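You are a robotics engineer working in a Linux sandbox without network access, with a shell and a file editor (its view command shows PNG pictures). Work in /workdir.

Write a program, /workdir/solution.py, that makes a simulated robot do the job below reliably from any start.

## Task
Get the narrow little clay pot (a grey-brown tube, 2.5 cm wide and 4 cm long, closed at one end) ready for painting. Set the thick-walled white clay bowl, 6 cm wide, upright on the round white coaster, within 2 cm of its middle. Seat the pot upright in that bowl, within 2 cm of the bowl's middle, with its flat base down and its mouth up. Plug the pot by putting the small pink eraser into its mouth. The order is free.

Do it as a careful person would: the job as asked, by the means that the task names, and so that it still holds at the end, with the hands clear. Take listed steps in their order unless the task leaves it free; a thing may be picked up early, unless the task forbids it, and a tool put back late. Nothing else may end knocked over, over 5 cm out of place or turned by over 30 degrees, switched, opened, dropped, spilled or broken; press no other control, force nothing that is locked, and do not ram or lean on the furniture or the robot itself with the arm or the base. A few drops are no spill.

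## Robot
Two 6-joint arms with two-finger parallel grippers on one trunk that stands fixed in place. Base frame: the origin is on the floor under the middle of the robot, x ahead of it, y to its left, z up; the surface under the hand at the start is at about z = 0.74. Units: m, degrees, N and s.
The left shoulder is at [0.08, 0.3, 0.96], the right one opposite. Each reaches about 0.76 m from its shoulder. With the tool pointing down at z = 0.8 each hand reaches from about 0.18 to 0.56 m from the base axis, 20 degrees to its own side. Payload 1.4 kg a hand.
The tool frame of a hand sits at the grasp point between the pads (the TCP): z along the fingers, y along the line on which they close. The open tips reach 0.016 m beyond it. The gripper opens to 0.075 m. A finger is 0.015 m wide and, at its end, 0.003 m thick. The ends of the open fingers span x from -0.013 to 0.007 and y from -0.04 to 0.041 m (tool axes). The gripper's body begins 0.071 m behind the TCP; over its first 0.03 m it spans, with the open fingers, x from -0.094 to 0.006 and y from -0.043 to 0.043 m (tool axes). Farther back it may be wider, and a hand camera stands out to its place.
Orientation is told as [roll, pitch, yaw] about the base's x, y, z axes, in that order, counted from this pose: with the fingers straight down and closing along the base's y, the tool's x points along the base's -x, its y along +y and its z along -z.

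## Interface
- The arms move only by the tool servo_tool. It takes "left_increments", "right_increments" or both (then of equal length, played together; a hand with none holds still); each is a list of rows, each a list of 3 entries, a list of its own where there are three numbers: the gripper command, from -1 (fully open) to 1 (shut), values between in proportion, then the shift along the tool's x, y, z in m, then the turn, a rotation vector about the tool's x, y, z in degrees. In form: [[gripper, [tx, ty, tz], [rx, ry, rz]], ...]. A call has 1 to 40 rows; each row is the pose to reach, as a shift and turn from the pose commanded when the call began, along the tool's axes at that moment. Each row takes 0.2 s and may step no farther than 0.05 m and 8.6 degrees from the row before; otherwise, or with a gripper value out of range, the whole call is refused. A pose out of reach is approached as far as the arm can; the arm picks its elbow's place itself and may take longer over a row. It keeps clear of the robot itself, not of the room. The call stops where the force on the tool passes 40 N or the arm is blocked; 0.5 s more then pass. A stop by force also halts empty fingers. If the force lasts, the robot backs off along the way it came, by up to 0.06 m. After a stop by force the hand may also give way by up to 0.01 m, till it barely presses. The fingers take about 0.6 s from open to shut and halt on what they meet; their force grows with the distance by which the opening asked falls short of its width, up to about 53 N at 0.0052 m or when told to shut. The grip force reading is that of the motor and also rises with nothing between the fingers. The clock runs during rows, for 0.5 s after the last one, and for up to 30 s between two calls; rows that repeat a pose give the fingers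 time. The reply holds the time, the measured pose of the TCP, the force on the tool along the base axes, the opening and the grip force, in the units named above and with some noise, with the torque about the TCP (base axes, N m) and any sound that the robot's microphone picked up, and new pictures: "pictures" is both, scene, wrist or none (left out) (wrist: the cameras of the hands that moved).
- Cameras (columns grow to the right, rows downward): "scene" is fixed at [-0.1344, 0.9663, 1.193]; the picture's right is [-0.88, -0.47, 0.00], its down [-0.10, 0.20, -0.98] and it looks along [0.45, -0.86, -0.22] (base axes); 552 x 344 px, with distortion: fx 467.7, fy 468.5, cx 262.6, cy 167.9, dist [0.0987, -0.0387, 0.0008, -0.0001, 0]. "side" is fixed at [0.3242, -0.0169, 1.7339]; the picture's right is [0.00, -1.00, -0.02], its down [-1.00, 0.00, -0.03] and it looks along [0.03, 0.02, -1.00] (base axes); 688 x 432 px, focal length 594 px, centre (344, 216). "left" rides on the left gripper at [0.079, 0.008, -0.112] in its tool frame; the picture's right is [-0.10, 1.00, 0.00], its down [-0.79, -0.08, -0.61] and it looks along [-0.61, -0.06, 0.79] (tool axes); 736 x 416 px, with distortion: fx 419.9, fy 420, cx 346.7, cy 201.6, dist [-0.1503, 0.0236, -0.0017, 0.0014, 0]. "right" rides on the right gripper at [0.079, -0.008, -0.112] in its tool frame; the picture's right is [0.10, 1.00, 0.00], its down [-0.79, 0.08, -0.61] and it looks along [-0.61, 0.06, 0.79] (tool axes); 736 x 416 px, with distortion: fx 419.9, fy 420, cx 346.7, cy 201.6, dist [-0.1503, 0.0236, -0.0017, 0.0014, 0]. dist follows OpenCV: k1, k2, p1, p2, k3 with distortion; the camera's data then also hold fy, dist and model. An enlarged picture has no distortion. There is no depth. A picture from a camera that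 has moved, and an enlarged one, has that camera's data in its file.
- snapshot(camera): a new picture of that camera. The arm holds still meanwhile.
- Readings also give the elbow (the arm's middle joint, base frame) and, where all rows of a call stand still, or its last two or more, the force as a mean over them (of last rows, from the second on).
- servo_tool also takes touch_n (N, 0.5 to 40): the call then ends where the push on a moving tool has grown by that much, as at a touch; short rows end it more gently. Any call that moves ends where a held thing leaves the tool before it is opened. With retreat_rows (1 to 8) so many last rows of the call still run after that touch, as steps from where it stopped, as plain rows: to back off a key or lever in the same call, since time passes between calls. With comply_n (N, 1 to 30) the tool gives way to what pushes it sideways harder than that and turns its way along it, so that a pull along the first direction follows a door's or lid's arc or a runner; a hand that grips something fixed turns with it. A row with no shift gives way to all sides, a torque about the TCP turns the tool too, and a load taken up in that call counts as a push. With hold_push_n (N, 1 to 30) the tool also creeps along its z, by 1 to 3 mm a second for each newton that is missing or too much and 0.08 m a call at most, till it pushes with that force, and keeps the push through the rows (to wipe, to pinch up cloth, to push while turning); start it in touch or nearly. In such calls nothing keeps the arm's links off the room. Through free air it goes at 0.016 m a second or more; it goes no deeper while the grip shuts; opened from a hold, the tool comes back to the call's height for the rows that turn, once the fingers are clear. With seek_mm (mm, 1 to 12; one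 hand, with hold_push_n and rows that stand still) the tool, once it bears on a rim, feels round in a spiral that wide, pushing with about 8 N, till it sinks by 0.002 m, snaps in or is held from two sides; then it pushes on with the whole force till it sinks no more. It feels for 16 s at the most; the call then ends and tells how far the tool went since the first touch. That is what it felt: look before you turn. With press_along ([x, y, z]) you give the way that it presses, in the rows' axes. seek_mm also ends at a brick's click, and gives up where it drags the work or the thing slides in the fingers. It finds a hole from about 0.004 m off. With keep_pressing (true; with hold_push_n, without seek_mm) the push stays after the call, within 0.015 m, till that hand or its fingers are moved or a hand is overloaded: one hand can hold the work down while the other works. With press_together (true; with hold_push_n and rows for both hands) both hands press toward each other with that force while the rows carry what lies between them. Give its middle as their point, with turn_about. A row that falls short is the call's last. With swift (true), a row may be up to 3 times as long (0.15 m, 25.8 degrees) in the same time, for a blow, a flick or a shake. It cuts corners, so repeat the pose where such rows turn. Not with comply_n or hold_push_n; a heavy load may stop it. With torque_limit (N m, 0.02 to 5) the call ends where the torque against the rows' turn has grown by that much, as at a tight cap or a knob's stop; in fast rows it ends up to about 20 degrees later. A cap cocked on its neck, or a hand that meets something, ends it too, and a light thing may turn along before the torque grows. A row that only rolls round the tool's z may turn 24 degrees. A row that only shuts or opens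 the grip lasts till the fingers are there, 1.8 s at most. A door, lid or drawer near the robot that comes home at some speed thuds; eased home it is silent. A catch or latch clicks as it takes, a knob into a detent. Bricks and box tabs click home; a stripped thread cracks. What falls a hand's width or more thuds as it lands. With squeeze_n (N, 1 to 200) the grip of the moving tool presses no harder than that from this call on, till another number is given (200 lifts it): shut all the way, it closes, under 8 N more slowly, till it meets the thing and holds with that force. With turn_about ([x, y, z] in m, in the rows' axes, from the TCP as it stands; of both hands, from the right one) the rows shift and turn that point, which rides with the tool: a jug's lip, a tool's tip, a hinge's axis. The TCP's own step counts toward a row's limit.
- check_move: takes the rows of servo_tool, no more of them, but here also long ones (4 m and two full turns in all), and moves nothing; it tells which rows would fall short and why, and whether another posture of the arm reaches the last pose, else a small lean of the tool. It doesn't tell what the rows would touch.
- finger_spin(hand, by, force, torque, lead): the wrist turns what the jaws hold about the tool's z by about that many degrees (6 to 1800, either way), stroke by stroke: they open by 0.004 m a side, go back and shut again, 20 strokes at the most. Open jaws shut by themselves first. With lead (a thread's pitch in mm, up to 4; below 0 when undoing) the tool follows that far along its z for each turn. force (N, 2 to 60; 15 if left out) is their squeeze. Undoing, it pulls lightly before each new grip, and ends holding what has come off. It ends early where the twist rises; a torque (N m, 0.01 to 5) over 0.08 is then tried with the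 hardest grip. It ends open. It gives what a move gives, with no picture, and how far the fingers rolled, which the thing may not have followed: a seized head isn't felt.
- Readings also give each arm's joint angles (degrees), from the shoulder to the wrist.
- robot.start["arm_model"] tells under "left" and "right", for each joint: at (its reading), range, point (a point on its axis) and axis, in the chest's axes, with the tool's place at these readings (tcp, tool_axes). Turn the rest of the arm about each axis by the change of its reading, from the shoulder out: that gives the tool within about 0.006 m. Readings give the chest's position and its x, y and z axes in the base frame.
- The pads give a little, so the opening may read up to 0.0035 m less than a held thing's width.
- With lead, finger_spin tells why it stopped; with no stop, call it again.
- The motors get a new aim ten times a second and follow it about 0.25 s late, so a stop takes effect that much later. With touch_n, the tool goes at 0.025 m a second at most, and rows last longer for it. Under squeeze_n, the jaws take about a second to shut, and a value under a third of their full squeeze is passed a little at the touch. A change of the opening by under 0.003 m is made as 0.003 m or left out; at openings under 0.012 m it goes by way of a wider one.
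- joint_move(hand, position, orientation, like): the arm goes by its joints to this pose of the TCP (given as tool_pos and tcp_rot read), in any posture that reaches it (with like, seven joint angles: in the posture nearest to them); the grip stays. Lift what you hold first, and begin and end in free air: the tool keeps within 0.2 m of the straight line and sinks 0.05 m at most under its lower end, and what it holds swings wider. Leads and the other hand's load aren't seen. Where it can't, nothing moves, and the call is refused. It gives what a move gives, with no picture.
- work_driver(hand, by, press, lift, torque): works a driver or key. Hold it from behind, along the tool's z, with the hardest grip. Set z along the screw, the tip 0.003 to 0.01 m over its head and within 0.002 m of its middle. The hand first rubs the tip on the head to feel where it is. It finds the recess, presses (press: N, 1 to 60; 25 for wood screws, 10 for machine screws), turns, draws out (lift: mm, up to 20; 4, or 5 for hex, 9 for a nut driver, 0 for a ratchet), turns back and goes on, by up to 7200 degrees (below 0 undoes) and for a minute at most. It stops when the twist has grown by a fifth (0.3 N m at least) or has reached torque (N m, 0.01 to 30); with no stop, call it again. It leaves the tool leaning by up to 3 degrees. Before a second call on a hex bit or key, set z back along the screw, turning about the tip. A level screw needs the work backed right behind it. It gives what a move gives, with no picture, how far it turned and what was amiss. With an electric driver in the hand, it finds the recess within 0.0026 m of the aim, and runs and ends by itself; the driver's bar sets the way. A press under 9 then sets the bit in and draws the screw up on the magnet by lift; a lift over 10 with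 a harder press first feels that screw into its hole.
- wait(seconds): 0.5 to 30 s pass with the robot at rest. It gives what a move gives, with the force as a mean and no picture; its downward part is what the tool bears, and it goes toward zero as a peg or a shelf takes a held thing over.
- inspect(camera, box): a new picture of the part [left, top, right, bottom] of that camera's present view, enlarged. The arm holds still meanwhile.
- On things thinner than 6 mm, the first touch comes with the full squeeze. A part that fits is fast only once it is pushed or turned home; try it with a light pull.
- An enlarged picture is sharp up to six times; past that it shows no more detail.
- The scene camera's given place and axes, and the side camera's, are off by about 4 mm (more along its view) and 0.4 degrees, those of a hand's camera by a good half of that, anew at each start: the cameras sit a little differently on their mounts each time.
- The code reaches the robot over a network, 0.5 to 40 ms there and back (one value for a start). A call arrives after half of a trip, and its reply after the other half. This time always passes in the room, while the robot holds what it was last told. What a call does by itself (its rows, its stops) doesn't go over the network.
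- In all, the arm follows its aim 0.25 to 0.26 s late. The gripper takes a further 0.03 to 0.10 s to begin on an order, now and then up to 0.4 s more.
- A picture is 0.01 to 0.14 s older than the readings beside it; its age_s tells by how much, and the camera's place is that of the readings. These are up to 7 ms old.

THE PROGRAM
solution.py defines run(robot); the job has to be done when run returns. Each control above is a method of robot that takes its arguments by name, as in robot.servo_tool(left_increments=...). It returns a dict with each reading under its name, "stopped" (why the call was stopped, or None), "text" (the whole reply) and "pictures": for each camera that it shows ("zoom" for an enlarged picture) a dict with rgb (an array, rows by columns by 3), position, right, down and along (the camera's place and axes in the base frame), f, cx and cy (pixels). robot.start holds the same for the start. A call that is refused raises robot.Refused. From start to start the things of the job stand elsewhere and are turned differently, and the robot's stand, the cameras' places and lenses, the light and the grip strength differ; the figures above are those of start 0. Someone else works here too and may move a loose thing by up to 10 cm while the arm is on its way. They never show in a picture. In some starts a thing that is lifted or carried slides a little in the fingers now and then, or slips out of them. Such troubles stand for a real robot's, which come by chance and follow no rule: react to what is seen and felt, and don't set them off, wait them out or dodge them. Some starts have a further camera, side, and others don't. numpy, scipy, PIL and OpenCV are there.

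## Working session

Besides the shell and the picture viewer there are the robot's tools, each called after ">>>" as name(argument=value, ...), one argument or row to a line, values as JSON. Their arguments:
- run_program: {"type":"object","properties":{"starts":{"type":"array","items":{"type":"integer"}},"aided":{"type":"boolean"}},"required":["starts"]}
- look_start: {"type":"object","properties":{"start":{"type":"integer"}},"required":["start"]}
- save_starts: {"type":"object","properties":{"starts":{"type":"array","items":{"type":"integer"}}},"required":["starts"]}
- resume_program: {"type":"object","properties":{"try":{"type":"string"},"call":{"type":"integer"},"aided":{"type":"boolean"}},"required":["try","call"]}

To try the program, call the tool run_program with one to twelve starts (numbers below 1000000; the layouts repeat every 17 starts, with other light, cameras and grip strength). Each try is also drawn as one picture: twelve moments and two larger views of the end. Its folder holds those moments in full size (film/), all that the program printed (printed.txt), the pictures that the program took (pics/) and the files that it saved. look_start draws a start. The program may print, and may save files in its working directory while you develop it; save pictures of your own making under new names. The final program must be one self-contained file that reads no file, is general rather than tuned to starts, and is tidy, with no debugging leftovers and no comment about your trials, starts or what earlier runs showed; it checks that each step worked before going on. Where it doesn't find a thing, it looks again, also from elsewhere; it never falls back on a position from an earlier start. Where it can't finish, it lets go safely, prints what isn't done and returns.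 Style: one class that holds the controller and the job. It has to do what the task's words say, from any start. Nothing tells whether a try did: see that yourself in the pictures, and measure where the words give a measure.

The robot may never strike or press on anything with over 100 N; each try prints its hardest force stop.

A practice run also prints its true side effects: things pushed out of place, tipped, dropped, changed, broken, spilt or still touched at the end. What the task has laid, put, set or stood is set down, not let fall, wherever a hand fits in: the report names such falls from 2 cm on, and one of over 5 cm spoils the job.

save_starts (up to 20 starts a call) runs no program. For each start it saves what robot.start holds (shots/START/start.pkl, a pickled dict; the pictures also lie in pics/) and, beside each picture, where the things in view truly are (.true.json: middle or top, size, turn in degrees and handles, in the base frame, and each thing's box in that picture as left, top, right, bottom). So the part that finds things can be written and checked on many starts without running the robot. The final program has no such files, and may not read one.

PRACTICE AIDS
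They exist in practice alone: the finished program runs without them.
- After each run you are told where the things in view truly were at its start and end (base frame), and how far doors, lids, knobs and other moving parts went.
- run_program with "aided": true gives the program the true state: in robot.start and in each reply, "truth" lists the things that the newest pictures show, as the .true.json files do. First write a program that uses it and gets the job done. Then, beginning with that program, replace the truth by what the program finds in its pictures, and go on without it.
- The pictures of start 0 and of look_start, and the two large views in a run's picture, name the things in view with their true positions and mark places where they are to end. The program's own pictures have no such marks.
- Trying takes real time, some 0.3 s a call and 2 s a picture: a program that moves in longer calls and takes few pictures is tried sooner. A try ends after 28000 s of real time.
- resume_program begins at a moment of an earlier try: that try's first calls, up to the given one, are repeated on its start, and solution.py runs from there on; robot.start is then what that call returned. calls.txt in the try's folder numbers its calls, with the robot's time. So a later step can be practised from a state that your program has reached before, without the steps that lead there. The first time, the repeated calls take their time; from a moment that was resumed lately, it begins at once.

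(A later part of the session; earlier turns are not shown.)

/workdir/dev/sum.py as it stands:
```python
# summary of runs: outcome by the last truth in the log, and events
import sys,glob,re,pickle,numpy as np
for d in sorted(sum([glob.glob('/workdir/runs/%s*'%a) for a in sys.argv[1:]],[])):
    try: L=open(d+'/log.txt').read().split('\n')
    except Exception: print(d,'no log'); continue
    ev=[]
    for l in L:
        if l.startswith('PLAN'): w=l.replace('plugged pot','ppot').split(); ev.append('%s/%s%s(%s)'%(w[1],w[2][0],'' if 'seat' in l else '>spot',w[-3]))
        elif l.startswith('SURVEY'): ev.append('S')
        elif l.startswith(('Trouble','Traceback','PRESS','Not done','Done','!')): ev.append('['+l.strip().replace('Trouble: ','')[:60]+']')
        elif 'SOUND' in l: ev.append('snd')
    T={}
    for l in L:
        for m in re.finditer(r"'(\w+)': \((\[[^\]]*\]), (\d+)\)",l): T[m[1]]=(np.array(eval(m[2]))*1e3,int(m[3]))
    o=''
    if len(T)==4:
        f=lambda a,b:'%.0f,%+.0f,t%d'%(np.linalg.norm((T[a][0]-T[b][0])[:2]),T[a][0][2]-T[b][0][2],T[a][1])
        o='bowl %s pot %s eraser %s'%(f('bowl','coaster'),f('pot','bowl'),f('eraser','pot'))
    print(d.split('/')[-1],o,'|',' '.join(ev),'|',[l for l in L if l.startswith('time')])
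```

```bash
cd /workdir && awk '/^PLAN plugged/{n++} n>=2 && n<=3' runs/025_start26/log.txt | cut -c1-230; echo; awk '/^PLAN plugged/{n++} n>=5' runs/025_start33/log.txt | cut -c1-230
```

```text
PLAN plugged pot right lean 30 z [0.33, 0.11, -0.94] -> seat v 1.21 t 427
  glide l to [330. 340. 240.] by [-179.3  217.7   52.6] miss [ 0.4 -1.4  1.6] 0.6 F [ 0.6 -1.  -0.2] w 72.9  
  fingers r 40.6 -> 40.3 force 0.0 
  glide r to [ 549.7 -109.3   98.4] by [ 2.6 -0.2 -1.3] miss [ 0.5 -0.   3. ] 0.2 F [6.4 1.9 1.5] w 40.3  
   look r [-0.1 -0.1 -0.1] 0.0 
    fit#85 plugged pot share 0.83 n 122 moved [0.1 0.  0. ] turned 0.4 tilt 9.5 base [ 549.1 -109.9   16.7]
  glide r to [ 549.7 -109.4   71.4] by [ -0.4   0.2 -29.9] miss [-0.8  0.   1.3] 0.1 F [2.8 0.  2. ] w 40.3  
  settle r by [ -0.4   0.2 -29.9] miss [-0.8  0.   1.3] 0.1 calls 1
   look r [-0.1 -0.2 -0.1] 0.1 
    fit#86 plugged pot share 0.83 n 119 moved [0.1 0.1 0.1] turned 0.2 tilt 9.4 base [ 549.2 -109.6   16.7]
  glide r to [ 549.8 -109.3   53.4] by [  0.9   0.3 -19.2] miss [-1.8 -0.4  1.7] 0.3 F [-0.2 -0.1  2. ] w 40.3  
  settle r by [  0.9   0.3 -19.2] miss [-0.1 -0.4  2.4] 0.5 calls 2
   look r [-0.1 -0.  -0.1] 0.1 
    fit#87 plugged pot share 0.83 n 112 moved [-0.1 -0.1  0. ] turned 0.1 tilt 9.3 base [ 549.1 -109.7   16.8]
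   look r [-0.1 -0.1 -0.1] 0.0 
    fit#88 plugged pot share 0.85 n 113 moved [0.1 0.  0. ] turned 0.1 tilt 9.2 base [ 549.2 -109.7   16.8]
   look r [-0.3  0.1 -0.2] 0.0 
    fit#89 plugged pot share 0.84 n 113 moved [-0.  0.  0.] turned 0.1 tilt 9.1 base [ 549.3 -109.6   16.8]
  fingers r 0.0 -> 24.6 force 19.2 
  glide r to [ 548.6 -109.9   74.9] by [ 0.  0. 20.] miss [-1.  -0.5 -1. ] 0.3 F [-1.5 -1.3 -2.7] w 24.6  
 PICKED
   look r [0.  0.1 0.1] 0.1 {'bowl': ([0.554, -0.101, 0.757], 0), 'coaster': ([0.554, -0.102, 0.744], 0), 'pot': ([0.556, -0.101, 0.795], 11), 'eraser': ([0.558, -0.101, 0.807], 11)}
    fit#90 plugged pot share 0.82 n 87 moved [-0.6 -0.2 -0.3] turned 1.2 tilt 8.8 base [ 547.9 -110.2   35.6]
  dest bowl [ 552.6 -108.8  757.6] score 1.15 z [0.46, 0.15, -0.87] free 21.2
  glide r to [ 547.7 -110.3   84. ] by [ 0.  0. 10.] miss [-0.7 -0.7 -2.4] 0.2 F [ 0.5 -0.8 -2.1] w 24.6  
  glide r to [ 546.8 -110.6   86.5] by [-0.2  0.4  4.8] miss [-1.  0. -1.] 0.7 F [ 5.3  1.5 -0.2] w 24.6  
  outlook (array([510.6, 121.8, 927.7]), array([ 0.1, -0.6, -0.8]))
  glide l to [510.6 121.8 187.7] by [ 180.4 -217.3  -54.2] miss [0.8 2.5 0.6] 0.5 F [-9.4  0.9 -2.6] w 72.9  
   look r [-0.1 -0.9 -0.8] 0.1 l [0.2 0.2 0.3] 0.0 {'pot': ([0.556, -0.102, 0.807], 3), 'eraser': ([0.556, -0.102, 0.819], 2)}
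    fit#91 plugged pot share 0.75 n 167 moved [ 0.2 -0.3  0.3] turned 1.4 tilt 2.2 base [ 550.6 -110.1   47.1]
    fit#93 bowl share 0.72 n 199 moved [-0.9 -0.6  0.1] turned 0.1 tilt 0.1 base [ 548.7 -109.4    6.6]
  glide r to [ 545.4 -110.9   67.8] by [ -0.2   0.5 -16.9] miss [-1.5 -0.8 -1. ] 0.8 F [ 0.1 -0.6  3.3] w 24.6  
  settle r by [ -0.2   0.5 -16.9] miss [-1.4 -0.6  0.2] 0.9 calls 4
   look r [ 0.3 -0.3 -0.1] 0.0 l [0.2 0.2 0.1] 0.0 {'pot': ([0.556, -0.102, 0.791], 1), 'eraser': ([0.556, -0.102, 0.803], 1)}
    fit#95 plugged pot share 0.76 n 166 moved [0.2 0.2 0.7] turned 0.1 tilt 0.8 base [ 550.3 -110.    31.1]
    fit#97 bowl share 0.74 n 180 moved [ 0.1 -0.1  0.2] turned 0.1 tilt 0.1 base [ 548.8 -109.5    6.7]
  settle r by [ 1.5  0.5 -0.7] miss [-0.8 -0.3  0.4] 0.2 calls 1
   look r [0.1 0.  0.5] 0.0 l [0.  0.  0.1] 0.0 
    fit#99 plugged pot share 0.75 n 155 moved [-0.1  0.2  0.1] turned 0.1 tilt 0.7 base [ 551.1 -109.6   31.3]
    fit#101 bowl share 0.75 n 179 moved [-0.1 -0.   0.2] turned 0.1 tilt 0.1 base [ 548.7 -109.6    6.7]
  sink 0.4 [-0.  -0.5 11.9] [-0.9 -0.5  8.6] [ 0.3 -0.8  5.8] [ 0.1 -0.5  3.3] [-0.8  0.2  0.4]
  fingers r 40.6 -> 40.7 force 0.0 
  glide r to [ 545.  -111.4  100.1] by [ 0.  0. 45.] miss [ 0.6 -1.   0.3] 0.0 F [ 0.1  0.3 -1.9] w 40.7  
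   look l [0.  0.1 0.1] 0.0 r [-0.   0.2 -0. ] 0.1 {'bowl': ([0.556, -0.101, 0.757], 0), 'coaster': ([0.555, -0.101, 0.744], 0), 'pot': ([0.558, -0.1, 0.777], 11), 'eraser': ([0.56, -0.1, 0.788], 10)}
    fit#103 plugged pot share 0.75 n 224 moved [ 1.6  1.2 -0.7] turned 9.3 tilt 9.3 base [ 549.8 -110.    17. ]
    fit#105 plugged pot share 0.44 n 229 moved [2.2 2.  0.8] turned 10.5 tilt 13.0 base [ 549.7 -108.7   18.4]
    fit#107 plugged pot share 0.76 n 226 moved [-2.3  3.5 -0.4] turned 9.2 tilt 10.0 base [ 549.5 -109.9   16.9]
    fit#109 plugged pot share 0.76 n 224 moved [-2.3 -1.  -0.4] turned 1.2 tilt 10.2 base [ 549.5 -110.1   16.9]
    fit#111 plugged pot share 0.74 n 227 moved [ 1.6 -3.3 -0.2] turned 10.6 tilt 9.6 base [ 549.8 -110.2   17.1]
    fit#113 plugged pot share 0.43 n 221 moved [ 3.3 -1.7 -0.6] turned 7.4 tilt 3.9 base [ 552.7 -109.2   16.4]
    fit#115 plugged pot share 0.41 n 225 moved [1.5 1.4 0.9] turned 4.3 tilt 6.7 base [ 551.6 -109.    18. ]
    fit#117 bowl share 0.74 n 146 moved [1.1 0.4 0.2] turned 0.1 tilt 0.1 base [ 549.8 -109.2    6.7]
    fit#119 coaster share 0.61 n 90 moved [ 0.4 -0.5 -0.8] turned 0.5 tilt 0.5 base [ 549.8 -109.9   -0.8]
   plug top 49.8
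 SEAT used [3. 0. 0.] base [-0.3 -0.8 10.2] lean [9.2 3.8] true tilt 11 bowl yaw 89.0
PLAN plugged pot right lean 30 z [0.32, 0.11, -0.94] -> seat v 1.21 t 497
  glide l to [330. 340. 240.] by [-182.   216.4   51.1] miss [ 0.5 -1.2  0.8] 0.8 F [3.3 1.1 0.8] w 72.9  
  fingers r 40.6 -> 40.7 force 0.0 
  glide r to [ 550.4 -109.3   98.6] by [ 4.6  2.8 -2.1] miss [0.5 0.6 0.2] 0.5 F [-6.6 -2.9 -1.3] w 40.7  
   look r [-0.   0.1  0.1] 0.0 
    fit#121 plugged pot share 0.81 n 124 moved [ 0.3  0.1 -0. ] turned 0.5 tilt 9.5 base [ 549.9 -109.8   16.8]
  glide r to [ 550.5 -109.3   71.5] by [ -0.3  -0.7 -27.4] miss [0.2 0.4 0.2] 0.0 F [0.4 0.8 1.4] w 40.7  
  settle r by [ -0.3  -0.7 -27.4] miss [0.2 0.4 0.2] 0.0 calls 1
   look r [-0.1  0.1 -0.1] 0.0 
    fit#122 plugged pot share 0.84 n 119 moved [0.1 0.2 0. ] turned 0.2 tilt 9.4 base [ 550.1 -109.6   16.9]
  glide r to [ 550.6 -109.2   53.5] by [  0.   -0.3 -18.1] miss [ 0.6 -0.   0.7] 0.2 F [0.8 1.3 2.1] w 40.7  
  settle r by [  0.   -0.3 -18.1] miss [ 0.6 -0.   0.7] 0.2 calls 1
   look r [-0.1  0.2  0.1] 0.0 
    fit#123 plugged pot share 0.86 n 118 moved [ 0.1  0.1 -0.1] turned 0.3 tilt 9.2 base [ 550.3 -109.4   16.8]
  fingers r 0.0 -> 24.4 force 15.7 
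  glide r to [ 553.2 -107.6   77.7] by [ 0.  0. 20.] miss [-1.2 -0.6 -1.4] 0.1 F [-6.8 -2.3 -1.4] w 24.4  
 PICKED
   look r [-0.1  0.8  0.5] 0.1 {'bowl': ([0.556, -0.1, 0.757], 0), 'pot': ([0.557, -0.1, 0.795], 11), 'eraser': ([0.559, -0.099, 0.806], 10)}
    fit#124 plugged pot share 0.85 n 99 moved [ 0.2 -0.6 -0.5] turned 0.1 tilt 9.2 base [ 549.2 -109.4   35.4]
  dest bowl [ 552.8 -108.7  757.4] score 1.17 z [0.47, 0.17, -0.87] free 24.9
  glide r to [ 551.9 -107.4   86.8] by [ 0.  0. 10.] miss [-0.7 -0.3 -1.9] 0.0 F [ 4.1  1.4 -3.1] w 24.6  
  glide r to [ 549.4 -109.2   89.8] by [-1.9 -1.5  5. ] miss [-0.9 -0.6 -0.7] 0.3 F [ 5.6  3.  -0.2] w 24.4  
  outlook (array([514.6, 100.4, 915.4]), array([ 0.1, -0.6, -0.8]))
  glide l to [514.6 100.4 175.4] by [ 184.9 -239.1  -65.2] miss [-0.7  1.7  0.8] 0.3 F [-6.9  1.3 -1.3] w 72.9  
   look r [-0.1  0.2 -0.1] 0.0 l [0.1 0.2 0.2] 0.0 {'pot': ([0.556, -0.1, 0.808], 2), 'eraser': ([0.556, -0.1, 0.82], 1)}
    fit#125 plugged pot share 0.81 n 165 moved [-0.2  1.   0.1] turned 0.4 tilt 0.7 base [ 551.  -108.2   47.7]
    fit#127 bowl share 0.73 n 192 moved [0.  0.4 0.1] turned 0.1 tilt 0.1 base [ 549.9 -108.7    6.6]
  glide r to [ 550.  -109.8   71.7] by [  1.7  -0.1 -17.4] miss [-1.8  0.1  0.2] 0.3 F [-0.7  0.5  1.3] w 24.4  
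  settle r by [  1.7  -0.1 -17.4] miss [0.2 0.1 1. ] 0.7 calls 2
   look r [-0.1  0.3  0.2] 0.0 l [0.1 0.2 0.2] 0.0 {'pot': ([0.558, -0.1, 0.792], 2), 'eraser': ([0.558, -0.1, 0.804], 1)}
    fit#129 plugged pot share 0.82 n 163 moved [-0.1  0.1  0.5] turned 0.1 tilt 0.4 base [ 553.1 -108.    32.1]
    fit#131 bowl share 0.73 n 169 moved [0.1 0.  0.2] turned 0.1 tilt 0.1 base [ 550.  -108.7    6.7]
  sink 0.4 [-0.6  0.1 12.3] [-1.4 -0.3  8.9] [-0.4  0.1  6.9] [-1.1  0.8  4.1] [-1.1 -0.7  0.4]
  fingers r 40.6 -> 40.3 force 0.0 
  glide r to [ 548.8 -110.1  103.8] by [ 0.  0. 45.] miss [1.  1.  0.4] 0.2 F [ 3.9  1.6 -2.2] w 40.3  
   look l [ 0.1  0.3 -0. ] 0.0 r [-0.1  0.1 -0.2] 0.0 {'coaster': ([0.556, -0.1, 0.744], 0), 'pot': ([0.558, -0.099, 0.777], 10), 'eraser': ([0.559, -0.098, 0.789], 10)}
    fit#133 plugged pot share 0.75 n 205 moved [ 0.5  1.1 -1. ] turned 9.7 tilt 9.7 base [ 550.  -109.3   16.7]
    fit#135 plugged pot share 0.40 n 206 moved [ 1.5  0.2 -0.8] turned 10.0 tilt 14.2 base [ 550.2 -108.4   16.8]
    fit#137 plugged pot share 0.44 n 213 moved [-2.5  0.3  1.6] turned 1.3 tilt 10.7 base [ 550.3 -108.4   19. ]
    fit#139 plugged pot share 0.75 n 205 moved [-3.4 -1.2 -0.7] turned 0.6 tilt 10.5 base [ 549.8 -109.4   16.6]
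    fit#141 plugged pot share 0.75 n 205 moved [ 0.5 -3.4 -0.6] turned 9.8 tilt 10.1 base [ 550.  -109.5   16.7]
    fit#143 plugged pot share 0.40 n 204 moved [ 2.4 -1.9 -0.5] turned 7.0 tilt 4.5 base [ 553.2 -108.2   16.5]
    fit#145 plugged pot share 0.39 n 207 moved [2.5 2.2 0. ] turned 6.4 tilt 4.8 base [ 553.3 -107.7   17. ]
    fit#147 bowl share 0.76 n 125 moved [0.7 0.7 0.4] turned 0.1 tilt 0.1 base [ 550.7 -108.     6.9]
    fit#149 coaster share 0.63 n 77 moved [ 0.7  0.7 -1.1] turned 0.4 tilt 0.4 base [ 550.5 -109.1   -1.1]
   plug top 49.4
 SEAT used [3.  0.5 0. ] base [-0.7 -1.4  9.8] lean [8.2 5.2] true tilt 10 bowl yaw 89.0

PLAN plugged pot right lean 40 z [0.44, 0.23, -0.87] -> seat v 1.18 t 544
  glide l to [330. 340. 240.] by [-195.4  151.8   66.4] miss [ 0.7 -0.9 -0.4] 0.6 F [4.5 0.4 1. ] w 40.6  
  fingers r 40.6 -> 40.9 force 0.1 
  glide r to [546.  -26.2  97.4] by [ 1.7  0.9 -1.9] miss [ 0.9 -1.1  1.4] 0.3 F [-6.9 -5.5 -0.7] w 40.9  
   look r [0.1 0.  0. ] 0.0 
    fit#145 plugged pot share 0.70 n 108 moved [-0.3 -0.2  0.1] turned 0.4 tilt 10.3 base [546.3 -27.1  16.6]
  glide r to [545.7 -26.4  70.5] by [ -1.3   0.9 -28.4] miss [ 0.9 -0.8  1.8] 0.4 F [ 0.6 -0.4  2.7] w 40.9  
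  settle r by [ -1.3   0.9 -28.4] miss [ 0.9 -0.8  1.8] 0.4 calls 1
   look r [-0. -0.  0.] 0.0 
    fit#146 plugged pot share 0.76 n 106 moved [0.1 0.  0. ] turned 0.1 tilt 10.3 base [546.4 -27.1  16.7]
  glide r to [545.7 -26.3  52.5] by [ -0.9   0.9 -19.8] miss [0.6 1.1 1.3] 0.1 F [ 0.5 -1.2  1.8] w 40.9  
  settle r by [ -0.9   0.9 -19.8] miss [0.1 0.5 2.2] 0.5 calls 2
   look r [0.  0.  0.1] 0.0 
    fit#147 plugged pot share 0.80 n 102 moved [ 0.1  0.1 -0.1] turned 0.3 tilt 10.2 base [546.6 -27.   16.5]
  settle r by [-0.  -0.3 -2.5] miss [0.3 0.6 0.8] 0.7 calls 1
   look r [0.1 0.1 0. ] 0.1 
    fit#148 plugged pot share 0.78 n 103 moved [ 0.1  0.2 -0.1] turned 0.1 tilt 10.2 base [546.7 -26.9  16.4]
  fingers r 0.0 -> 24.8 force 16.5 
  glide r to [549.5 -25.2  76. ] by [ 0.  0. 20.] miss [ 0.2  0.5 -2.9] 0.1 F [ 0.6  0.6 -2.9] w 24.8  
 PICKED
   look r [0.1 0.1 0. ] 0.0 {'bowl': ([0.539, -0.026, 0.757], 0), 'pot': ([0.541, -0.025, 0.793], 11), 'eraser': ([0.543, -0.023, 0.807], 11)}
    fit#149 plugged pot share 0.72 n 102 moved [-0.9  0.  -0.7] turned 0.9 tilt 9.5 base [546.9 -27.1  32.9]
  dest bowl [549.7 -24.7 757.8] score 1.14 z [0.55, 0.31, -0.77] free 24.2
  glide r to [549.7 -24.6  83.1] by [ 0.  0. 10.] miss [ 0.9 -0.5  0.2] 0.1 F [-4.9 -2.3 -1.8] w 24.8  
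  glide r to [547.4 -26.4  89.1] by [-3.2 -1.3  5.7] miss [-0.7  0.6 -0.9] 0.3 F [ 3.2  2.8 -1.4] w 24.8  
  outlook (array([525.8, 186.5, 915.8]), array([ 0.1, -0.6, -0.8]))
  glide l to [525.8 186.5 175.8] by [ 196.2 -153.2  -63.7] miss [-0.1  2.8 -1.4] 0.6 F [-6.9  0.9 -1.7] w 40.6  
   look r [-0.1  0.  -0. ] 0.1 l [-0.  0.  0.] 0.0 {'pot': ([0.54, -0.024, 0.809], 2), 'eraser': ([0.54, -0.023, 0.823], 1)}
    fit#150 plugged pot share 0.69 n 177 moved [0.  0.2 0.6] turned 1.2 tilt 1.4 base [548.3 -23.9  48.5]
    fit#152 bowl share 0.69 n 180 moved [-0.4  0.   0.3] turned 0.1 tilt 0.1 base [546.6 -25.8   6.8]
  glide r to [546.7 -26.8  70.1] by [  0.1  -1.  -18.1] miss [-0.9  0.6 -1.3] 0.5 F [1.  1.2 0.6] w 24.8  
  settle r by [  0.1  -1.  -18.1] miss [-1.   0.4 -1.1] 0.5 calls 2
   look r [-0.1 -0.  -0.1] 0.0 l [0.1 0.  0. ] 0.0 {'pot': ([0.54, -0.025, 0.79], 1), 'eraser': ([0.54, -0.025, 0.804], 1)}
    fit#154 plugged pot share 0.71 n 178 moved [ 0.1 -0.3 -0.1] turned 0.3 tilt 0.7 base [548.  -24.9  29.1]
    fit#156 bowl share 0.74 n 160 moved [ 0.2 -0.5  0.2] turned 0.1 tilt 0.1 base [546.7 -26.3   6.7]
  sink 0.7 [-0.2 -1.2  7.7] [-0.   0.4  4. ] [1.  0.4 3. ] [0.5 0.2 0.5] [-0.2  0.   0.7]
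  fingers r 40.6 -> 40.6 force 0.1 
  glide r to [546.8 -26.3 103.2] by [ 0.  0. 45.] miss [ 0.7  0.7 -1.7] 0.2 F [ 0.4 -0.6 -2.3] w 40.6  
   look l [0.1 0.  0. ] 0.0 r [ 0.1 -0.1 -0.1] 0.0 {'bowl': ([0.541, -0.026, 0.757], 0), 'coaster': ([0.538, -0.026, 0.744], 0), 'pot': ([0.543, -0.025, 0.777], 11), 'eraser': ([0.545, -0.023, 0.791], 10)}
    fit#158 plugged pot share 0.68 n 188 moved [ 2.2  0.8 -1.2] turned 9.7 tilt 9.7 base [548.3 -26.6  16.6]
    fit#160 plugged pot share 0.34 n 183 moved [ 0.7  4.  -0.3] turned 2.5 tilt 12.1 base [549.1 -20.8  17.2]
    fit#162 plugged pot share 0.69 n 191 moved [-1.8  3.  -0.8] turned 10.8 tilt 10.4 base [547.9 -26.6  16.5]
    fit#164 plugged pot share 0.72 n 190 moved [-1.8 -1.6 -0.8] turned 0.8 tilt 10.8 base [547.9 -26.9  16.6]
    fit#166 plugged pot share 0.70 n 189 moved [ 2.2 -3.8 -0.7] turned 9.4 tilt 10.4 base [548.2 -27.   16.7]
    fit#168 plugged pot share 0.39 n 186 moved [ 3.3 -3.  -0.2] turned 7.2 tilt 5.0 base [550.9 -25.8  16.8]
    fit#170 plugged pot share 0.36 n 192 moved [2.  0.2 1.6] turned 1.9 tilt 9.5 base [550.7 -24.8  18.8]
    fit#172 bowl share 0.78 n 102 moved [1.7 0.5 0.5] turned 0.1 tilt 0.1 base [548.5 -25.8   7. ]
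    fit#174 coaster share 0.65 n 70 moved [-0.1  0.1  0.7] turned 0.6 tilt 0.6 base [546.1 -24.6   0.7]
   plug top 44.6
 SEAT used [2.8 1.1 0. ] base [-0.6 -1.1  9.6] lean [8.9 6. ] true tilt 11 bowl yaw 84.0
PLAN plugged pot right lean 40 z [0.43, 0.23, -0.87] -> seat v 1.18 t 609
  glide l to [330. 340. 240.] by [-196.4  151.5   65.7] miss [ 0.4 -0.5  1.8] 0.6 F [ 3.  -1.3  0.3] w 40.6  
  fingers r 40.6 -> 40.6 force 0.0 
  glide r to [547.8 -26.4  97.4] by [-0.7 -0.8 -5.3] miss [1.1 0.1 0.1] 0.2 F [-5.9 -4.2  0.2] w 40.6  
   look r [0.  0.1 0. ] 0.0 
    fit#176 plugged pot share 0.71 n 110 moved [-0.1 -0.1  0.1] turned 0.4 tilt 10.7 base [547.9 -27.1  16.6]
  glide r to [547.6 -26.5  70.5] by [ -1.3  -0.3 -27. ] miss [ 0.5 -0.1  2.9] 0.2 F [-1.3 -0.8  2.9] w 40.6  
  settle r by [ -1.3  -0.3 -27. ] miss [ 0.5 -0.1  2.9] 0.2 calls 1
   look r [0.  0.  0.1] 0.0 
    fit#177 plugged pot share 0.77 n 107 moved [-0.1 -0.1  0. ] turned 0.2 tilt 10.6 base [547.9 -27.2  16.6]
  glide r to [547.5 -26.5  52.5] by [ -0.6   0.  -21. ] miss [-0.2 -0.8  0.9] 0.2 F [-1.8 -1.9  1.7] w 40.6  
  settle r by [ -0.6   0.  -21. ] miss [-0.2 -0.8  0.9] 0.2 calls 1
   look r [-0.1  0.   0. ] 0.0 
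    fit#178 plugged pot share 0.78 n 100 moved [ 0.1  0.2 -0.1] turned 0.1 tilt 10.6 base [548.  -27.1  16.5]
  fingers r 0.0 -> 25.1 force 15.9 
  glide r to [548.1 -27.1  73.7] by [ 0.  0. 20.] miss [-0.8 -0.7  0.4] 0.4 F [-7.9 -4.1 -0.7] w 25.1  
 PICKED
   look r [1.5 0.7 1.9] 0.5 {'pot': ([0.544, -0.024, 0.799], 11), 'eraser': ([0.546, -0.023, 0.813], 10)}
    fit#179 plugged pot share 0.72 n 102 moved [0.3 1.5 0.1] turned 1.7 tilt 8.7 base [550.1 -25.9  38.9]
  dest bowl [551.3 -24.8 757.7] score 1.12 z [0.54, 0.31, -0.78] free 20.2
  glide r to [548.9 -27.1  86. ] by [ 0.  0. 10.] miss [-0.1  1.2 -0.3] 0.1 F [ 6.4  3.3 -1.9] w 25.1  
  glide r to [545.5 -29.4  86. ] by [-3.2 -3.5  0.3] miss [ 1.1  1.4 -1. ] 0.2 F [ 3.5  3.  -0.6] w 25.1  
  glide r to [545.5 -29.4  85.1] by [-1.1 -1.4  0.2] miss [ 0.3  1.1 -1.2] 0.3 F [ 4.2  4.  -0.3] w 25.1  
  outlook (array([527.1, 186.3, 915.7]), array([ 0.1, -0.6, -0.8]))
  glide l to [527.1 186.3 175.7] by [ 197.6 -154.   -66.2] miss [-0.6  2.  -2.7] 0.6 F [-3.8  0.2 -0.5] w 40.6  
   look r [-0. -0. -0.] 0.0 l [ 0.1 -0.1  0. ] 0.0 {'pot': ([0.543, -0.024, 0.809], 2), 'eraser': ([0.543, -0.024, 0.823], 2)}
    fit#180 plugged pot share 0.72 n 176 moved [0.  0.1 0.8] turned 2.1 tilt 2.2 base [550.8 -24.4  48.5]
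    fit#182 bowl share 0.70 n 197 moved [-0.2 -0.1  0.2] turned 0.1 tilt 0.1 base [548.3 -25.9   6.7]
  glide r to [544.9 -29.8  65.7] by [ -0.8  -1.2 -18.3] miss [-0.2  0.3  1.3] 0.1 F [0.8 0.4 2.3] w 25.1  
  settle r by [ -0.8  -1.2 -18.3] miss [-0.2  0.3  1.3] 0.1 calls 1
   look r [-0.  -0.  -0.1] 0.1 l [ 0.  -0.1  0.1] 0.1 {'pot': ([0.543, -0.025, 0.793], 1), 'eraser': ([0.543, -0.025, 0.807], 0)}
    fit#184 plugged pot share 0.71 n 175 moved [ 0.3 -0.5  0.5] turned 0.2 tilt 0.2 base [551.2 -25.   32.1]
    fit#186 bowl share 0.72 n 177 moved [0.5 0.2 0.3] turned 0.1 tilt 0.1 base [548.7 -25.7   6.8]
  sink 0.4 [ 0.2  0.5 12.4] [ 0.1  0.4 11.8] [-0.8 -0.2  7.8] [-1.1  0.3  4.1] [-0.4  0.2  0.4]
  fingers r 40.6 -> 40.9 force 0.1 
  glide r to [544.8 -28.6  98.1] by [ 0.  0. 45.] miss [ 0.2  0.  -1.5] 0.2 F [-0.2  1.  -1.6] w 40.9  
   look l [0.  0.1 0.1] 0.0 r [0.2 0.  0.2] 0.0 {'bowl': ([0.543, -0.025, 0.757], 0), 'coaster': ([0.539, -0.025, 0.744], 0), 'pot': ([0.543, -0.025, 0.778], 2), 'eraser': ([0.543, -0.024, 0.792], 2)}
    fit#188 plugged pot share 0.72 n 201 moved [-0.2  0.2 -0.3] turned 1.4 tilt 1.4 base [551.1 -25.   17.2]
    fit#190 plugged pot share 0.47 n 219 moved [0.2 1.9 2.9] turned 3.3 tilt 9.0 base [550.8 -23.8  20.2]
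    fit#192 plugged pot share 0.73 n 203 moved [-4.1  2.4 -0. ] turned 10.3 tilt 1.5 base [550.9 -24.9  17.1]
    fit#194 plugged pot share 0.67 n 206 moved [-4.1 -2.   0.5] turned 8.2 tilt 3.0 base [550.6 -25.4  17.6]
    fit#196 plugged pot share 0.74 n 201 moved [-0.2 -4.3  0.1] turned 9.4 tilt 1.8 base [551.  -25.1  17.2]
    fit#198 plugged pot share 0.71 n 200 moved [ 3.8 -2.   0.2] turned 10.6 tilt 1.3 base [551.3 -25.   17.3]
    fit#200 plugged pot share 0.70 n 199 moved [3.8 2.5 0.2] turned 11.5 tilt 0.8 base [551.3 -24.8  17.3]
    fit#202 bowl share 0.79 n 117 moved [1.5 0.3 0.5] turned 0.1 tilt 0.1 base [550.3 -25.4   7. ]
    fit#204 coaster share 0.61 n 74 moved [ 0.4 -0.5  0.3] turned 0.6 tilt 0.6 base [546.4 -25.    0.3]
   plug top 44.9
 SEAT used [2.8 1.  0. ] base [ 0.7  0.2 10.2] lean [0.8 1.7] true tilt 2 bowl yaw 84.0
  glide l to [330. 340. 240.] by [-196.7  152.3   66.5] miss [ 0.5 -0.9 -1. ] 0.8 F [ 4.  -0.1  1.4] w 40.6  
  glide r to [ 330. -340.  240.] by [-215.5 -311.7  142. ] miss [-1.8 -2.9  1.2] 0.4 F [-0.7  0.2 -2. ] w 40.9  
Done.
time 1121 cpu 248
```

```bash
cd /workdir && for d in runs/02[0235]*; do echo "$(python dev/sum.py ${d:5:3} | grep "${d:5} " | grep -oE "eraser [0-9]+,\+[0-9]+") ${d:5} $(grep "plug top" $d/log.txt | awk '{printf "%s ",$3}')"; done | sort -t+ -k2 -n
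```

```text
 020_start3 
eraser 1,+9 022_start8 40.1 41.3 40.8 
eraser 0,+10 022_start14 41.3 41.0 
eraser 1,+10 020_start11 41.3 40.1 39.7 40.4 40.8 
eraser 0,+11 023_start18 42.0 40.8 40.4 40.5 40.5 40.3 41.3 
eraser 0,+11 023_start22 41.6 41.0 41.6 
eraser 0,+11 025_start28 None None 41.5 41.3 40.7 41.2 42.7 
eraser 1,+11 022_start15 41.8 46.2 41.6 46.1 
eraser 1,+11 022_start16 41.1 41.3 48.7 
eraser 1,+11 023_start24 42.1 42.5 
eraser 0,+12 022_start4 None 43.7 42.6 44.0 
eraser 0,+12 023_start17 42.1 41.9 
eraser 0,+12 023_start23 43.0 43.3 49.6 
eraser 0,+12 025_start32 None 42.6 45.2 
eraser 1,+12 020_start0 43.3 43.2 46.1 42.7 
eraser 1,+12 020_start2 42.0 41.6 42.6 
eraser 1,+12 023_start20 42.3 43.2 42.8 43.0 
eraser 1,+12 023_start25 42.2 43.2 42.4 
eraser 1,+12 025_start26 42.1 42.9 48.6 49.8 49.4 48.7 42.4 
eraser 0,+13 025_start34 None 43.2 41.5 43.6 
eraser 1,+13 020_start6 43.9 43.0 43.5 43.6 
eraser 1,+13 022_start3 None 42.8 44.6 44.4 43.7 45.4 43.3 
eraser 1,+13 025_start30 43.2 43.3 46.1 43.6 
eraser 2,+13 023_start19 49.1 44.1 42.9 
eraser 0,+14 025_start27 None 44.0 45.7 44.3 
eraser 1,+14 022_start9 44.1 50.9 45.5 
eraser 1,+14 025_start29 None 44.9 44.4 
eraser 1,+14 025_start33 44.7 44.9 44.4 45.4 44.8 44.9 44.6 44.9 
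eraser 2,+14 022_start12 None 45.1 43.5 45.0 44.2 45.2 
eraser 1,+15 022_start13 44.9 45.4 
eraser 0,+16 020_start5 None 45.7 46.5 46.6 
eraser 1,+16 023_start21 46.2 47.4 47.0 
```

```bash
cd /workdir; ls; ls src dev; wc -l src/*; cat dev/build.sh; cat src/g_job.py
```

```text
__pycache__
dev
pics
runs
shots
solution.py
src
src_015
src_016
src_020
src_023
start0
view
dev:
all.py
btilt.py
build.sh
byaw.py
calf.py
calib.py
calls.py
cams.py
collect.py
ed.py
exp1.py
exp2.py
exp3.py
exp4.py
exp5.py
exp6.py
exp7.py
exp8.py
fault.py
find.py
fing.py
fing2.py
fit.py
footer.py
hm.py
jm.py
joints.py
kin.py
lag.py
lag2.py
lag3.py
lag4.py
lag5.py
lag6.py
lag7.py
lag8.py
lag9.py
lagdata.py
lg.sh
lib.py
list.py
loc.py
moved.py
plot.py
poses.pkl
prep.py
replay.py
resurvey.py
resurvey2.py
seats.py
sheet.py
state.py
sum.py
t.py
tile.py
tp2.py
tplan.py
tplug.py
z.py

src:
a_base.py
b_relief.py
c_things.py
d_head.py
e_see.py
f_move.py
g_job.py
  509 src/a_base.py
  150 src/b_relief.py
  290 src/c_things.py
   75 src/d_head.py
  285 src/e_see.py
  283 src/f_move.py
  314 src/g_job.py
 1906 total
cd /workdir; cat src/[a-z]_*.py > solution.py; [ "$1" = final ] || cat dev/footer.py >> solution.py; python -m py_compile solution.py && wc -l solution.py

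    # ------------------------------------------------------------ carrying

    def pick(self, plan):
        """Take a thing as planned, and lift it."""
        name, hand = plan.name, plan.hand

        def grasp_pose():
            pose = self.things[name]
            axes = turn_onto(plan.R @ plan.grip.axis, pose.axis) @ plan.R
            return pose.p - axes @ plan.grip.p, axes

        self.park(self.other(hand))
        self.set_fingers(hand, gaping(name))
        p, R = grasp_pose()
        self.travel(hand, p + HOVER * UP, R)
        for rise in (HOVER, 0.018, 0):
            for _ in range(3):
                self.settle(hand, p + rise * UP, R, 0.0012 + 0.1 * rise)
                view, = self.look([hand], middle(name, self.things[name]))
                spread = loose(0.002, 0.0005 if view.located else 0.0015, 0.7, 4)
                require(self.refit(name, [view], spread), f"the {name} was not where it had been")
                p, R = grasp_pose()
                miss = np.abs(p + rise * UP - self.tool(hand)[0]).max()
                if miss < 0.002 + 0.1 * rise:
                    break
            require(miss < 0.005 + 0.1 * rise, f"the fingers did not get to the {name}")
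        self.set_fingers(hand, 0, squeeze_n=SQUEEZE)
        require(abs(self.opening(hand) - 2 * radius_of(name) + 0.002) < 0.006, f"the {name} was missed")
        self.last_seen[name] = self.things.pop(name)
        grip = in_tool(self.last_seen[name], *self.tool(hand))
        centre, axis = middle(name, grip) * [1, 0, 1], unit(grip.axis * [1, 0, 1])
        self.held = Record(name=name, hand=hand, width=self.opening(hand), plan=plan, tries=0,
                           grip=make_pose(centre - axis * height_of(name) / 2, axis))
        self.raise_hand(hand, 0.02)

    def measure_held(self, own, observer=None):
        """The true pose of the held thing, which may have slid in the fingers; None if unseen."""
        name, hand = self.held.name, self.held.hand
        p, R = self.tool(hand)
        views = [own] + [observer] * (observer is not None and own.located)
        sliding = block_diag(R, R) @ np.diag([0.002, 0.0007, 0.002, 0.02, 0.09 if name in LONG else 0.03, 0.02])
        relief, expected = self.relief(), self.held_pose()
        fit = fit_thing(name, expected, views, sliding, relief)
        if fit.share < FOUND[name] + 0.15:
            pads = p + R @ [PAD_MIDDLE, 0, 0.009]
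            for swing in turn(R[:, 1], np.radians([0, -18, 18])):
                for drop in (0.0, 0.005):
                    guess = make_pose(pads + swing @ (expected.p - pads) - drop * UP, swing @ expected.axis)
                    other = fit_thing(name, guess, views, sliding, relief)
                    fit = other if other.share > fit.share + 0.05 else fit
        if fit.share < FOUND[name]:
            return None
        self.held.grip = in_tool(fit.pose, p, R)
        if observer is not None and not own.located:
            seen = fit_thing(name, fit.pose, [observer], loose(0.003, 0.003, 1.5), relief)
            if seen.share > FOUND[name] and seen.count > 15:
                return seen.pose
        return fit.pose

    def free_length(self):
        """How much of the held thing, from its base, is clear of the fingers."""
        corners = np.vstack(hand_parts(self.opening(self.held.hand))[:6])
        return ((corners[corners[:, 2] > 0] - self.held.grip.p) @ self.held.grip.axis).min()

    def leaving(self, place, support, clear):
        """The best pose of the tool for having the held thing at a place, with its score."""
        name, hand, grip = self.held.name, self.held.hand, self.held.grip
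        may_tilt = support is None and name in LONG and is_upright(place)
        tilts = np.radians([0, -5, 5, -10, 10, -14, 14] if may_tilt else [0, -3, 3])
        grips = Record(p=grip.p + 0 * tilts[:, None], axis=turn([0, 1, 0], tilts) @ grip.axis)
        p, R = tool_poses(grips, place)
        score = self.rate(hand, name, p, R, clear) - 1.4 * np.abs(tilts)[:, None]
        score += 0.01 * np.einsum("...ij,ij->...", R, self.tool(hand)[1])
        best = np.unravel_index(score.argmax(), score.shape)
        return Record(place=place, support=support, p=p[best], R=R[best], score=score[best])

    def is_ready_for(self, name):
        """Whether the held thing can go onto its support now."""
        if self.lost:
            return False
        if name == "eraser":
            return is_standing(self.things["pot"]) and LEAST_ENTRY + 0.001 < self.free_length() < 0.0155
        return name == "bowl" or self.is_seated("bowl", "coaster")

    def destination(self):
        """Where the held thing goes: as planned if that still works, else to the handiest free place."""
        name, plan = self.held.name, self.held.plan
        clear = self.clearance_for(name)
        way = None
        if plan.stop is None and self.held.tries < 3 and self.is_ready_for(name):
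            way = self.leaving(self.seat(SUPPORTS[name]), SUPPORTS[name], clear)
        elif plan.stop is not None and self.held.tries == 0:
            way = self.leaving(plan.stop, None, clear)
        if way is not None and way.score > min(plan.value, 0.4) - 0.3:
            return way
        ways = [(self.leaving(stop, None, clear), cost + 0.3 * (not is_upright(stop)))
                for stop, cost in self.stops(name, self.held_pose())]
        require(ways, f"no free place was found for the {name}")
        way, _ = max(ways, key=lambda option: option[0].score - option[1])
        require(way.score > -0.35, f"no place in reach was found for the {name}")
        return way

    def line_up(self, place, support, target):
        """Bring the held thing, as both cameras see it, just over its place.

        Returns the pose of the tool, and of the thing, for when it is down."""
        name, hand = self.held.name, self.held.hand
        near, gap = ENTRY[support] + 0.004, ENTRY[support] + 0.022
        for leeway in np.linspace(0.7, 2.7, 9).clip(1):
            own, observer = self.look([hand, self.other(hand)], target)
            pose = self.measure_held(own, observer)
            require(pose is not None or support is None, f"the {name} could not be made out in the fingers")
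            pose = pose or self.held_pose()
            if support is None:
                low = pose.p[2] - hull_points(name, pose)[:, 2].min()
                down, way_up = make_pose(np.r_[place.p[:2], TABLE + low], pose.axis), UP
            else:
                spread = loose(0.002, 0.0007, 1.5 if support == "pot" else 0.5)
                require(self.refit(support, [own] * own.located + [observer], spread),
                        f"the {support} was not where it had been")
                down = self.seat(support)
                way_up = down.axis
            p, R = self.tool(hand)
            askew = degrees_between(pose.axis, down.axis) > (1 if gap > near else 2.5)
            turning = turn_onto(pose.axis, down.axis) if askew else np.eye(3)
            p, R = down.p + turning @ (p - pose.p), turning @ R
            height = (pose.p - down.p) @ way_up
            aside = apart(pose.p, down.p + height * way_up)
            if aside < leeway * AIM[support] and height < near + 0.003:
                return p, R, down
            if aside < 0.006 or support is None:
                gap = near
            self.settle(hand, p + gap * way_up, R, min(0.7 * AIM[support], 0.002), 0.006)
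        raise RuntimeError(f"the {name} could not be lined up with its place")

    def lower(self, way, target):
        """Lower the held thing until its place bears it. Returns its pose there."""
        p, R, down = self.line_up(way.place, way.support, target)
        short = self.sink(self.held.hand, p, R, down.axis if way.support else UP, 0.0005)
        if short > (0.004 if self.held.name in LONG else 0.009):
            self.shunned += [down.p] * (way.support is None)
            raise RuntimeError(f"something was in the way of the {self.held.name}")
        return down

    def insert(self, target):
        """Bring the eraser into the pot's mouth, lifting it off again whenever it catches on the rim."""
        hand, self.pressed = self.held.hand, False
        for _ in range(6):
            p, R, down = self.line_up(None, "pot", target)
            free = self.free_length()
            require(free > LEAST_ENTRY, "the eraser is held too low to go into the pot")
            entry = ENTRY["pot"] - self.sink(hand, p, R, down.axis, free - ENTRY["pot"] - 0.0005)
            if entry > min(LEAST_ENTRY, free - 0.002):
                return down
            self.settle(hand, p + (ENTRY["pot"] + 0.005) * down.axis, R, 0.0015)
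        raise RuntimeError("the eraser kept catching on the rim of the pot")

    def put(self):
        """Set the held thing down, on its support or on the table, and see how it rests."""
        name, hand = self.held.name, self.held.hand
        self.park(self.other(hand))
        self.measure_held(*self.look([hand], middle(name, self.held_pose())))
        way = self.destination()
        self.held.tries += 1
        self.travel(hand, way.p + (ENTRY[way.support] + 0.022) * UP, way.R)
        target = way.place.p + (ENTRY[way.support] + 0.007) * UP
        outlook = self.outlook(self.other(hand), target, way.R @ SIGHT)
        if outlook is not None:
            self.travel(self.other(hand), *outlook)
        down = self.insert(target) if way.support == "pot" else self.lower(way, target)
        self.things[name] = make_pose(down.p, UP if way.support is None and is_upright(down) else down.axis)
        self.let_go()
        self.verify(name, way.support)

    def let_go(self):
        name, hand = self.held.name, self.held.hand
        self.held = None
        self.set_fingers(hand, gaping(name))
        self.raise_hand(hand, HOVER)

    def verify(self, name, support):
        """See that a thing rests where it was left, and what is under it too."""
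        name = "pot" if support == "pot" else name
        pose = self.things[name]
        views = self.look(HANDS, middle(name, pose))
        guesses = [pose] + tilted(pose, 11, 6) if support == "bowl" else []
        require(self.refit(name, views, loose(0.002, 0.002, 4, 5), guesses), f"the {name} did not stay in place")
        for under in {"coaster": ["coaster"], "bowl": ["bowl", "coaster"]}.get(support, []):
            require(self.refit(under, views, loose(0.002, 0.001, 0.5)), f"the {under} did not stay in place")
        if support == "pot" or name == "plugged pot":
            self.check_plug(views)
            require(not self.missing(), "the eraser did not stay in the pot")
        if support == "bowl":
            pot = self.things[self.pot]
            offset = (on_axis(pot, 0.018) - self.things["bowl"].p) * [1, 1, 0]
            self.level_offset = LEVEL_OFFSET * unit(offset)
            self.seatings += 1

    def press_plug(self):
        """Push the eraser deeper into the pot with the tips of the shut fingers."""
        plan = self.plan("eraser", self.things["eraser"])
        pot, hand, R = self.things["pot"], plan.hand, plan.R
        tips = np.array(FINGER_PARTS[0]) * [1, 0, 1] @ R.T
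        p = on_axis(pot, FLUSH - 0.004) - tips[(tips @ pot.axis).argmin()]
        self.park(self.other(hand))
        self.travel(hand, p + HOVER * pot.axis, R)
        require(self.refit("pot", self.look([hand], on_axis(pot, 0.03)), loose(0.002, 0.0005, 0.5)),
                "the pot was not where it had been")
        p += self.things["pot"].p - pot.p
        self.set_fingers(hand, 0)
        self.settle(hand, p + 0.016 * pot.axis, R)
        self.sink(hand, p, R, pot.axis, 0)
        self.pressed = True
        self.raise_hand(hand, HOVER)
        self.set_fingers(hand, FULL_OPENING)
        self.verify("eraser", "pot")

    # ------------------------------------------------------------ the job

    def seat(self, support):
        """The pose in which the next thing belongs on a support."""
        pose = self.things[support]
        if support == "pot":
            return make_pose(on_axis(pose, height_of("pot") - ENTRY["pot"]), pose.axis)
        return make_pose(on_axis(pose, floor_of(support)) + self.level_offset * (support == "bowl"))

    def is_seated(self, name, support):
        if name not in self.things or support not in self.things:
            return False
        pose, seat = self.things[name], self.seat(support)
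        if name == "eraser":
            return apart(pose.p, seat.p) < 0.003 and pose.p[2] < seat.p[2] + 0.006 and is_upright(pose, 15)
        return (apart(pose.p, self.things[support].p) < 0.012 and abs(pose.p[2] - seat.p[2]) < 0.005
                and is_upright(pose, np.clip(5 + self.seatings, 6.5, 13)))

    def undone(self):
        steps = {"the pot is not plugged with the eraser": self.pot == "plugged pot",
                 "the bowl is not on the coaster": self.is_seated("bowl", "coaster"),
                 "the pot is not upright in the bowl": self.is_seated(self.pot, "bowl")}
        return [step for step, done in steps.items() if not done]

    def next_carry(self):
        """The pot is stood on the table and plugged there, where it is steady; then comes the stack."""
        pot, bowl = self.things[self.pot], self.seat("coaster")
        bowl_set = self.is_seated("bowl", "coaster")
        if self.pot == "plugged pot" and bowl_set:
            return self.plan(self.pot, self.seat("bowl"))
        standing = is_standing(pot)
        bowl = self.things["bowl"] if bowl_set else bowl
        if self.pot == "pot" or not standing:
            plan = self.plan(self.pot, make_pose(on_axis(bowl, floor_of("bowl"))), standing, heights_of("bowl", bowl))
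            if plan.stop is not None:
                return plan
        name = "eraser" if self.pot == "pot" else "bowl"
        return self.plan(name, self.seat(SUPPORTS[name]))

    def withdraw(self):
        """After a trouble, open the hands that hold nothing and lift both clear."""
        for hand in HANDS:
            if self.tool(hand)[0][2] < TABLE + 0.12:
                if not self.holds(hand) and self.grips[hand] == 1:
                    self.set_fingers(hand, min(self.opening(hand) + 0.015, FULL_OPENING))
                self.raise_hand(hand, 0.03 if self.holds(hand) else HOVER)

    def set_down(self):
        """Lower what is held onto the table, where it is or else where it was taken, and let go."""
        name, hand = self.held.name, self.held.hand
        places = [self.held_pose().p] + [spot for spot, _ in self.spots]
        occupied = widen(self.relief(), radius_of(name) + 0.025) > 0.008
        place = min(places, key=lambda place: look_up(occupied, place) + apart(place[:2], places[0][:2]))
        p, R = self.tool(hand)
        p = p + np.r_[place[:2] - places[0][:2], TABLE - hull_points(name, self.held_pose())[:, 2].min()]
        self.travel(hand, p + 0.025 * UP, R)
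        self.sink(hand, p, R, UP, 0.004)
        self.let_go()

    def work(self):
        """Find the things and do what is left of the job. What is held is put down first."""
        self.withdraw()
        for _ in range(MOST_STEPS):
            if self.held is not None:
                self.put()
            elif not self.surveyed:
                self.survey()
            elif not self.undone():
                return
            elif self.is_seated("eraser", "pot") and not self.pressed:
                self.press_plug()
            else:
                self.pick(self.next_carry())

    def attempt(self, step, *arguments):
        try:
            step(*arguments)
        except (RuntimeError, self.robot.Refused) as trouble:
            print("Trouble:", trouble)
            self.surveyed = False
            return False
        return True

    def run(self):
        for _ in range(MOST_TROUBLES):
            if self.attempt(self.work):
                break
        if self.held is not None and not self.attempt(self.set_down) and self.held is not None:
            self.attempt(self.let_go)
        for hand in HANDS:
            self.attempt(self.park, hand)
        print("Not done: " + "; ".join(self.undone()) if self.undone() else "Done.")


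def run(robot):
    PotJob(robot).run()
```

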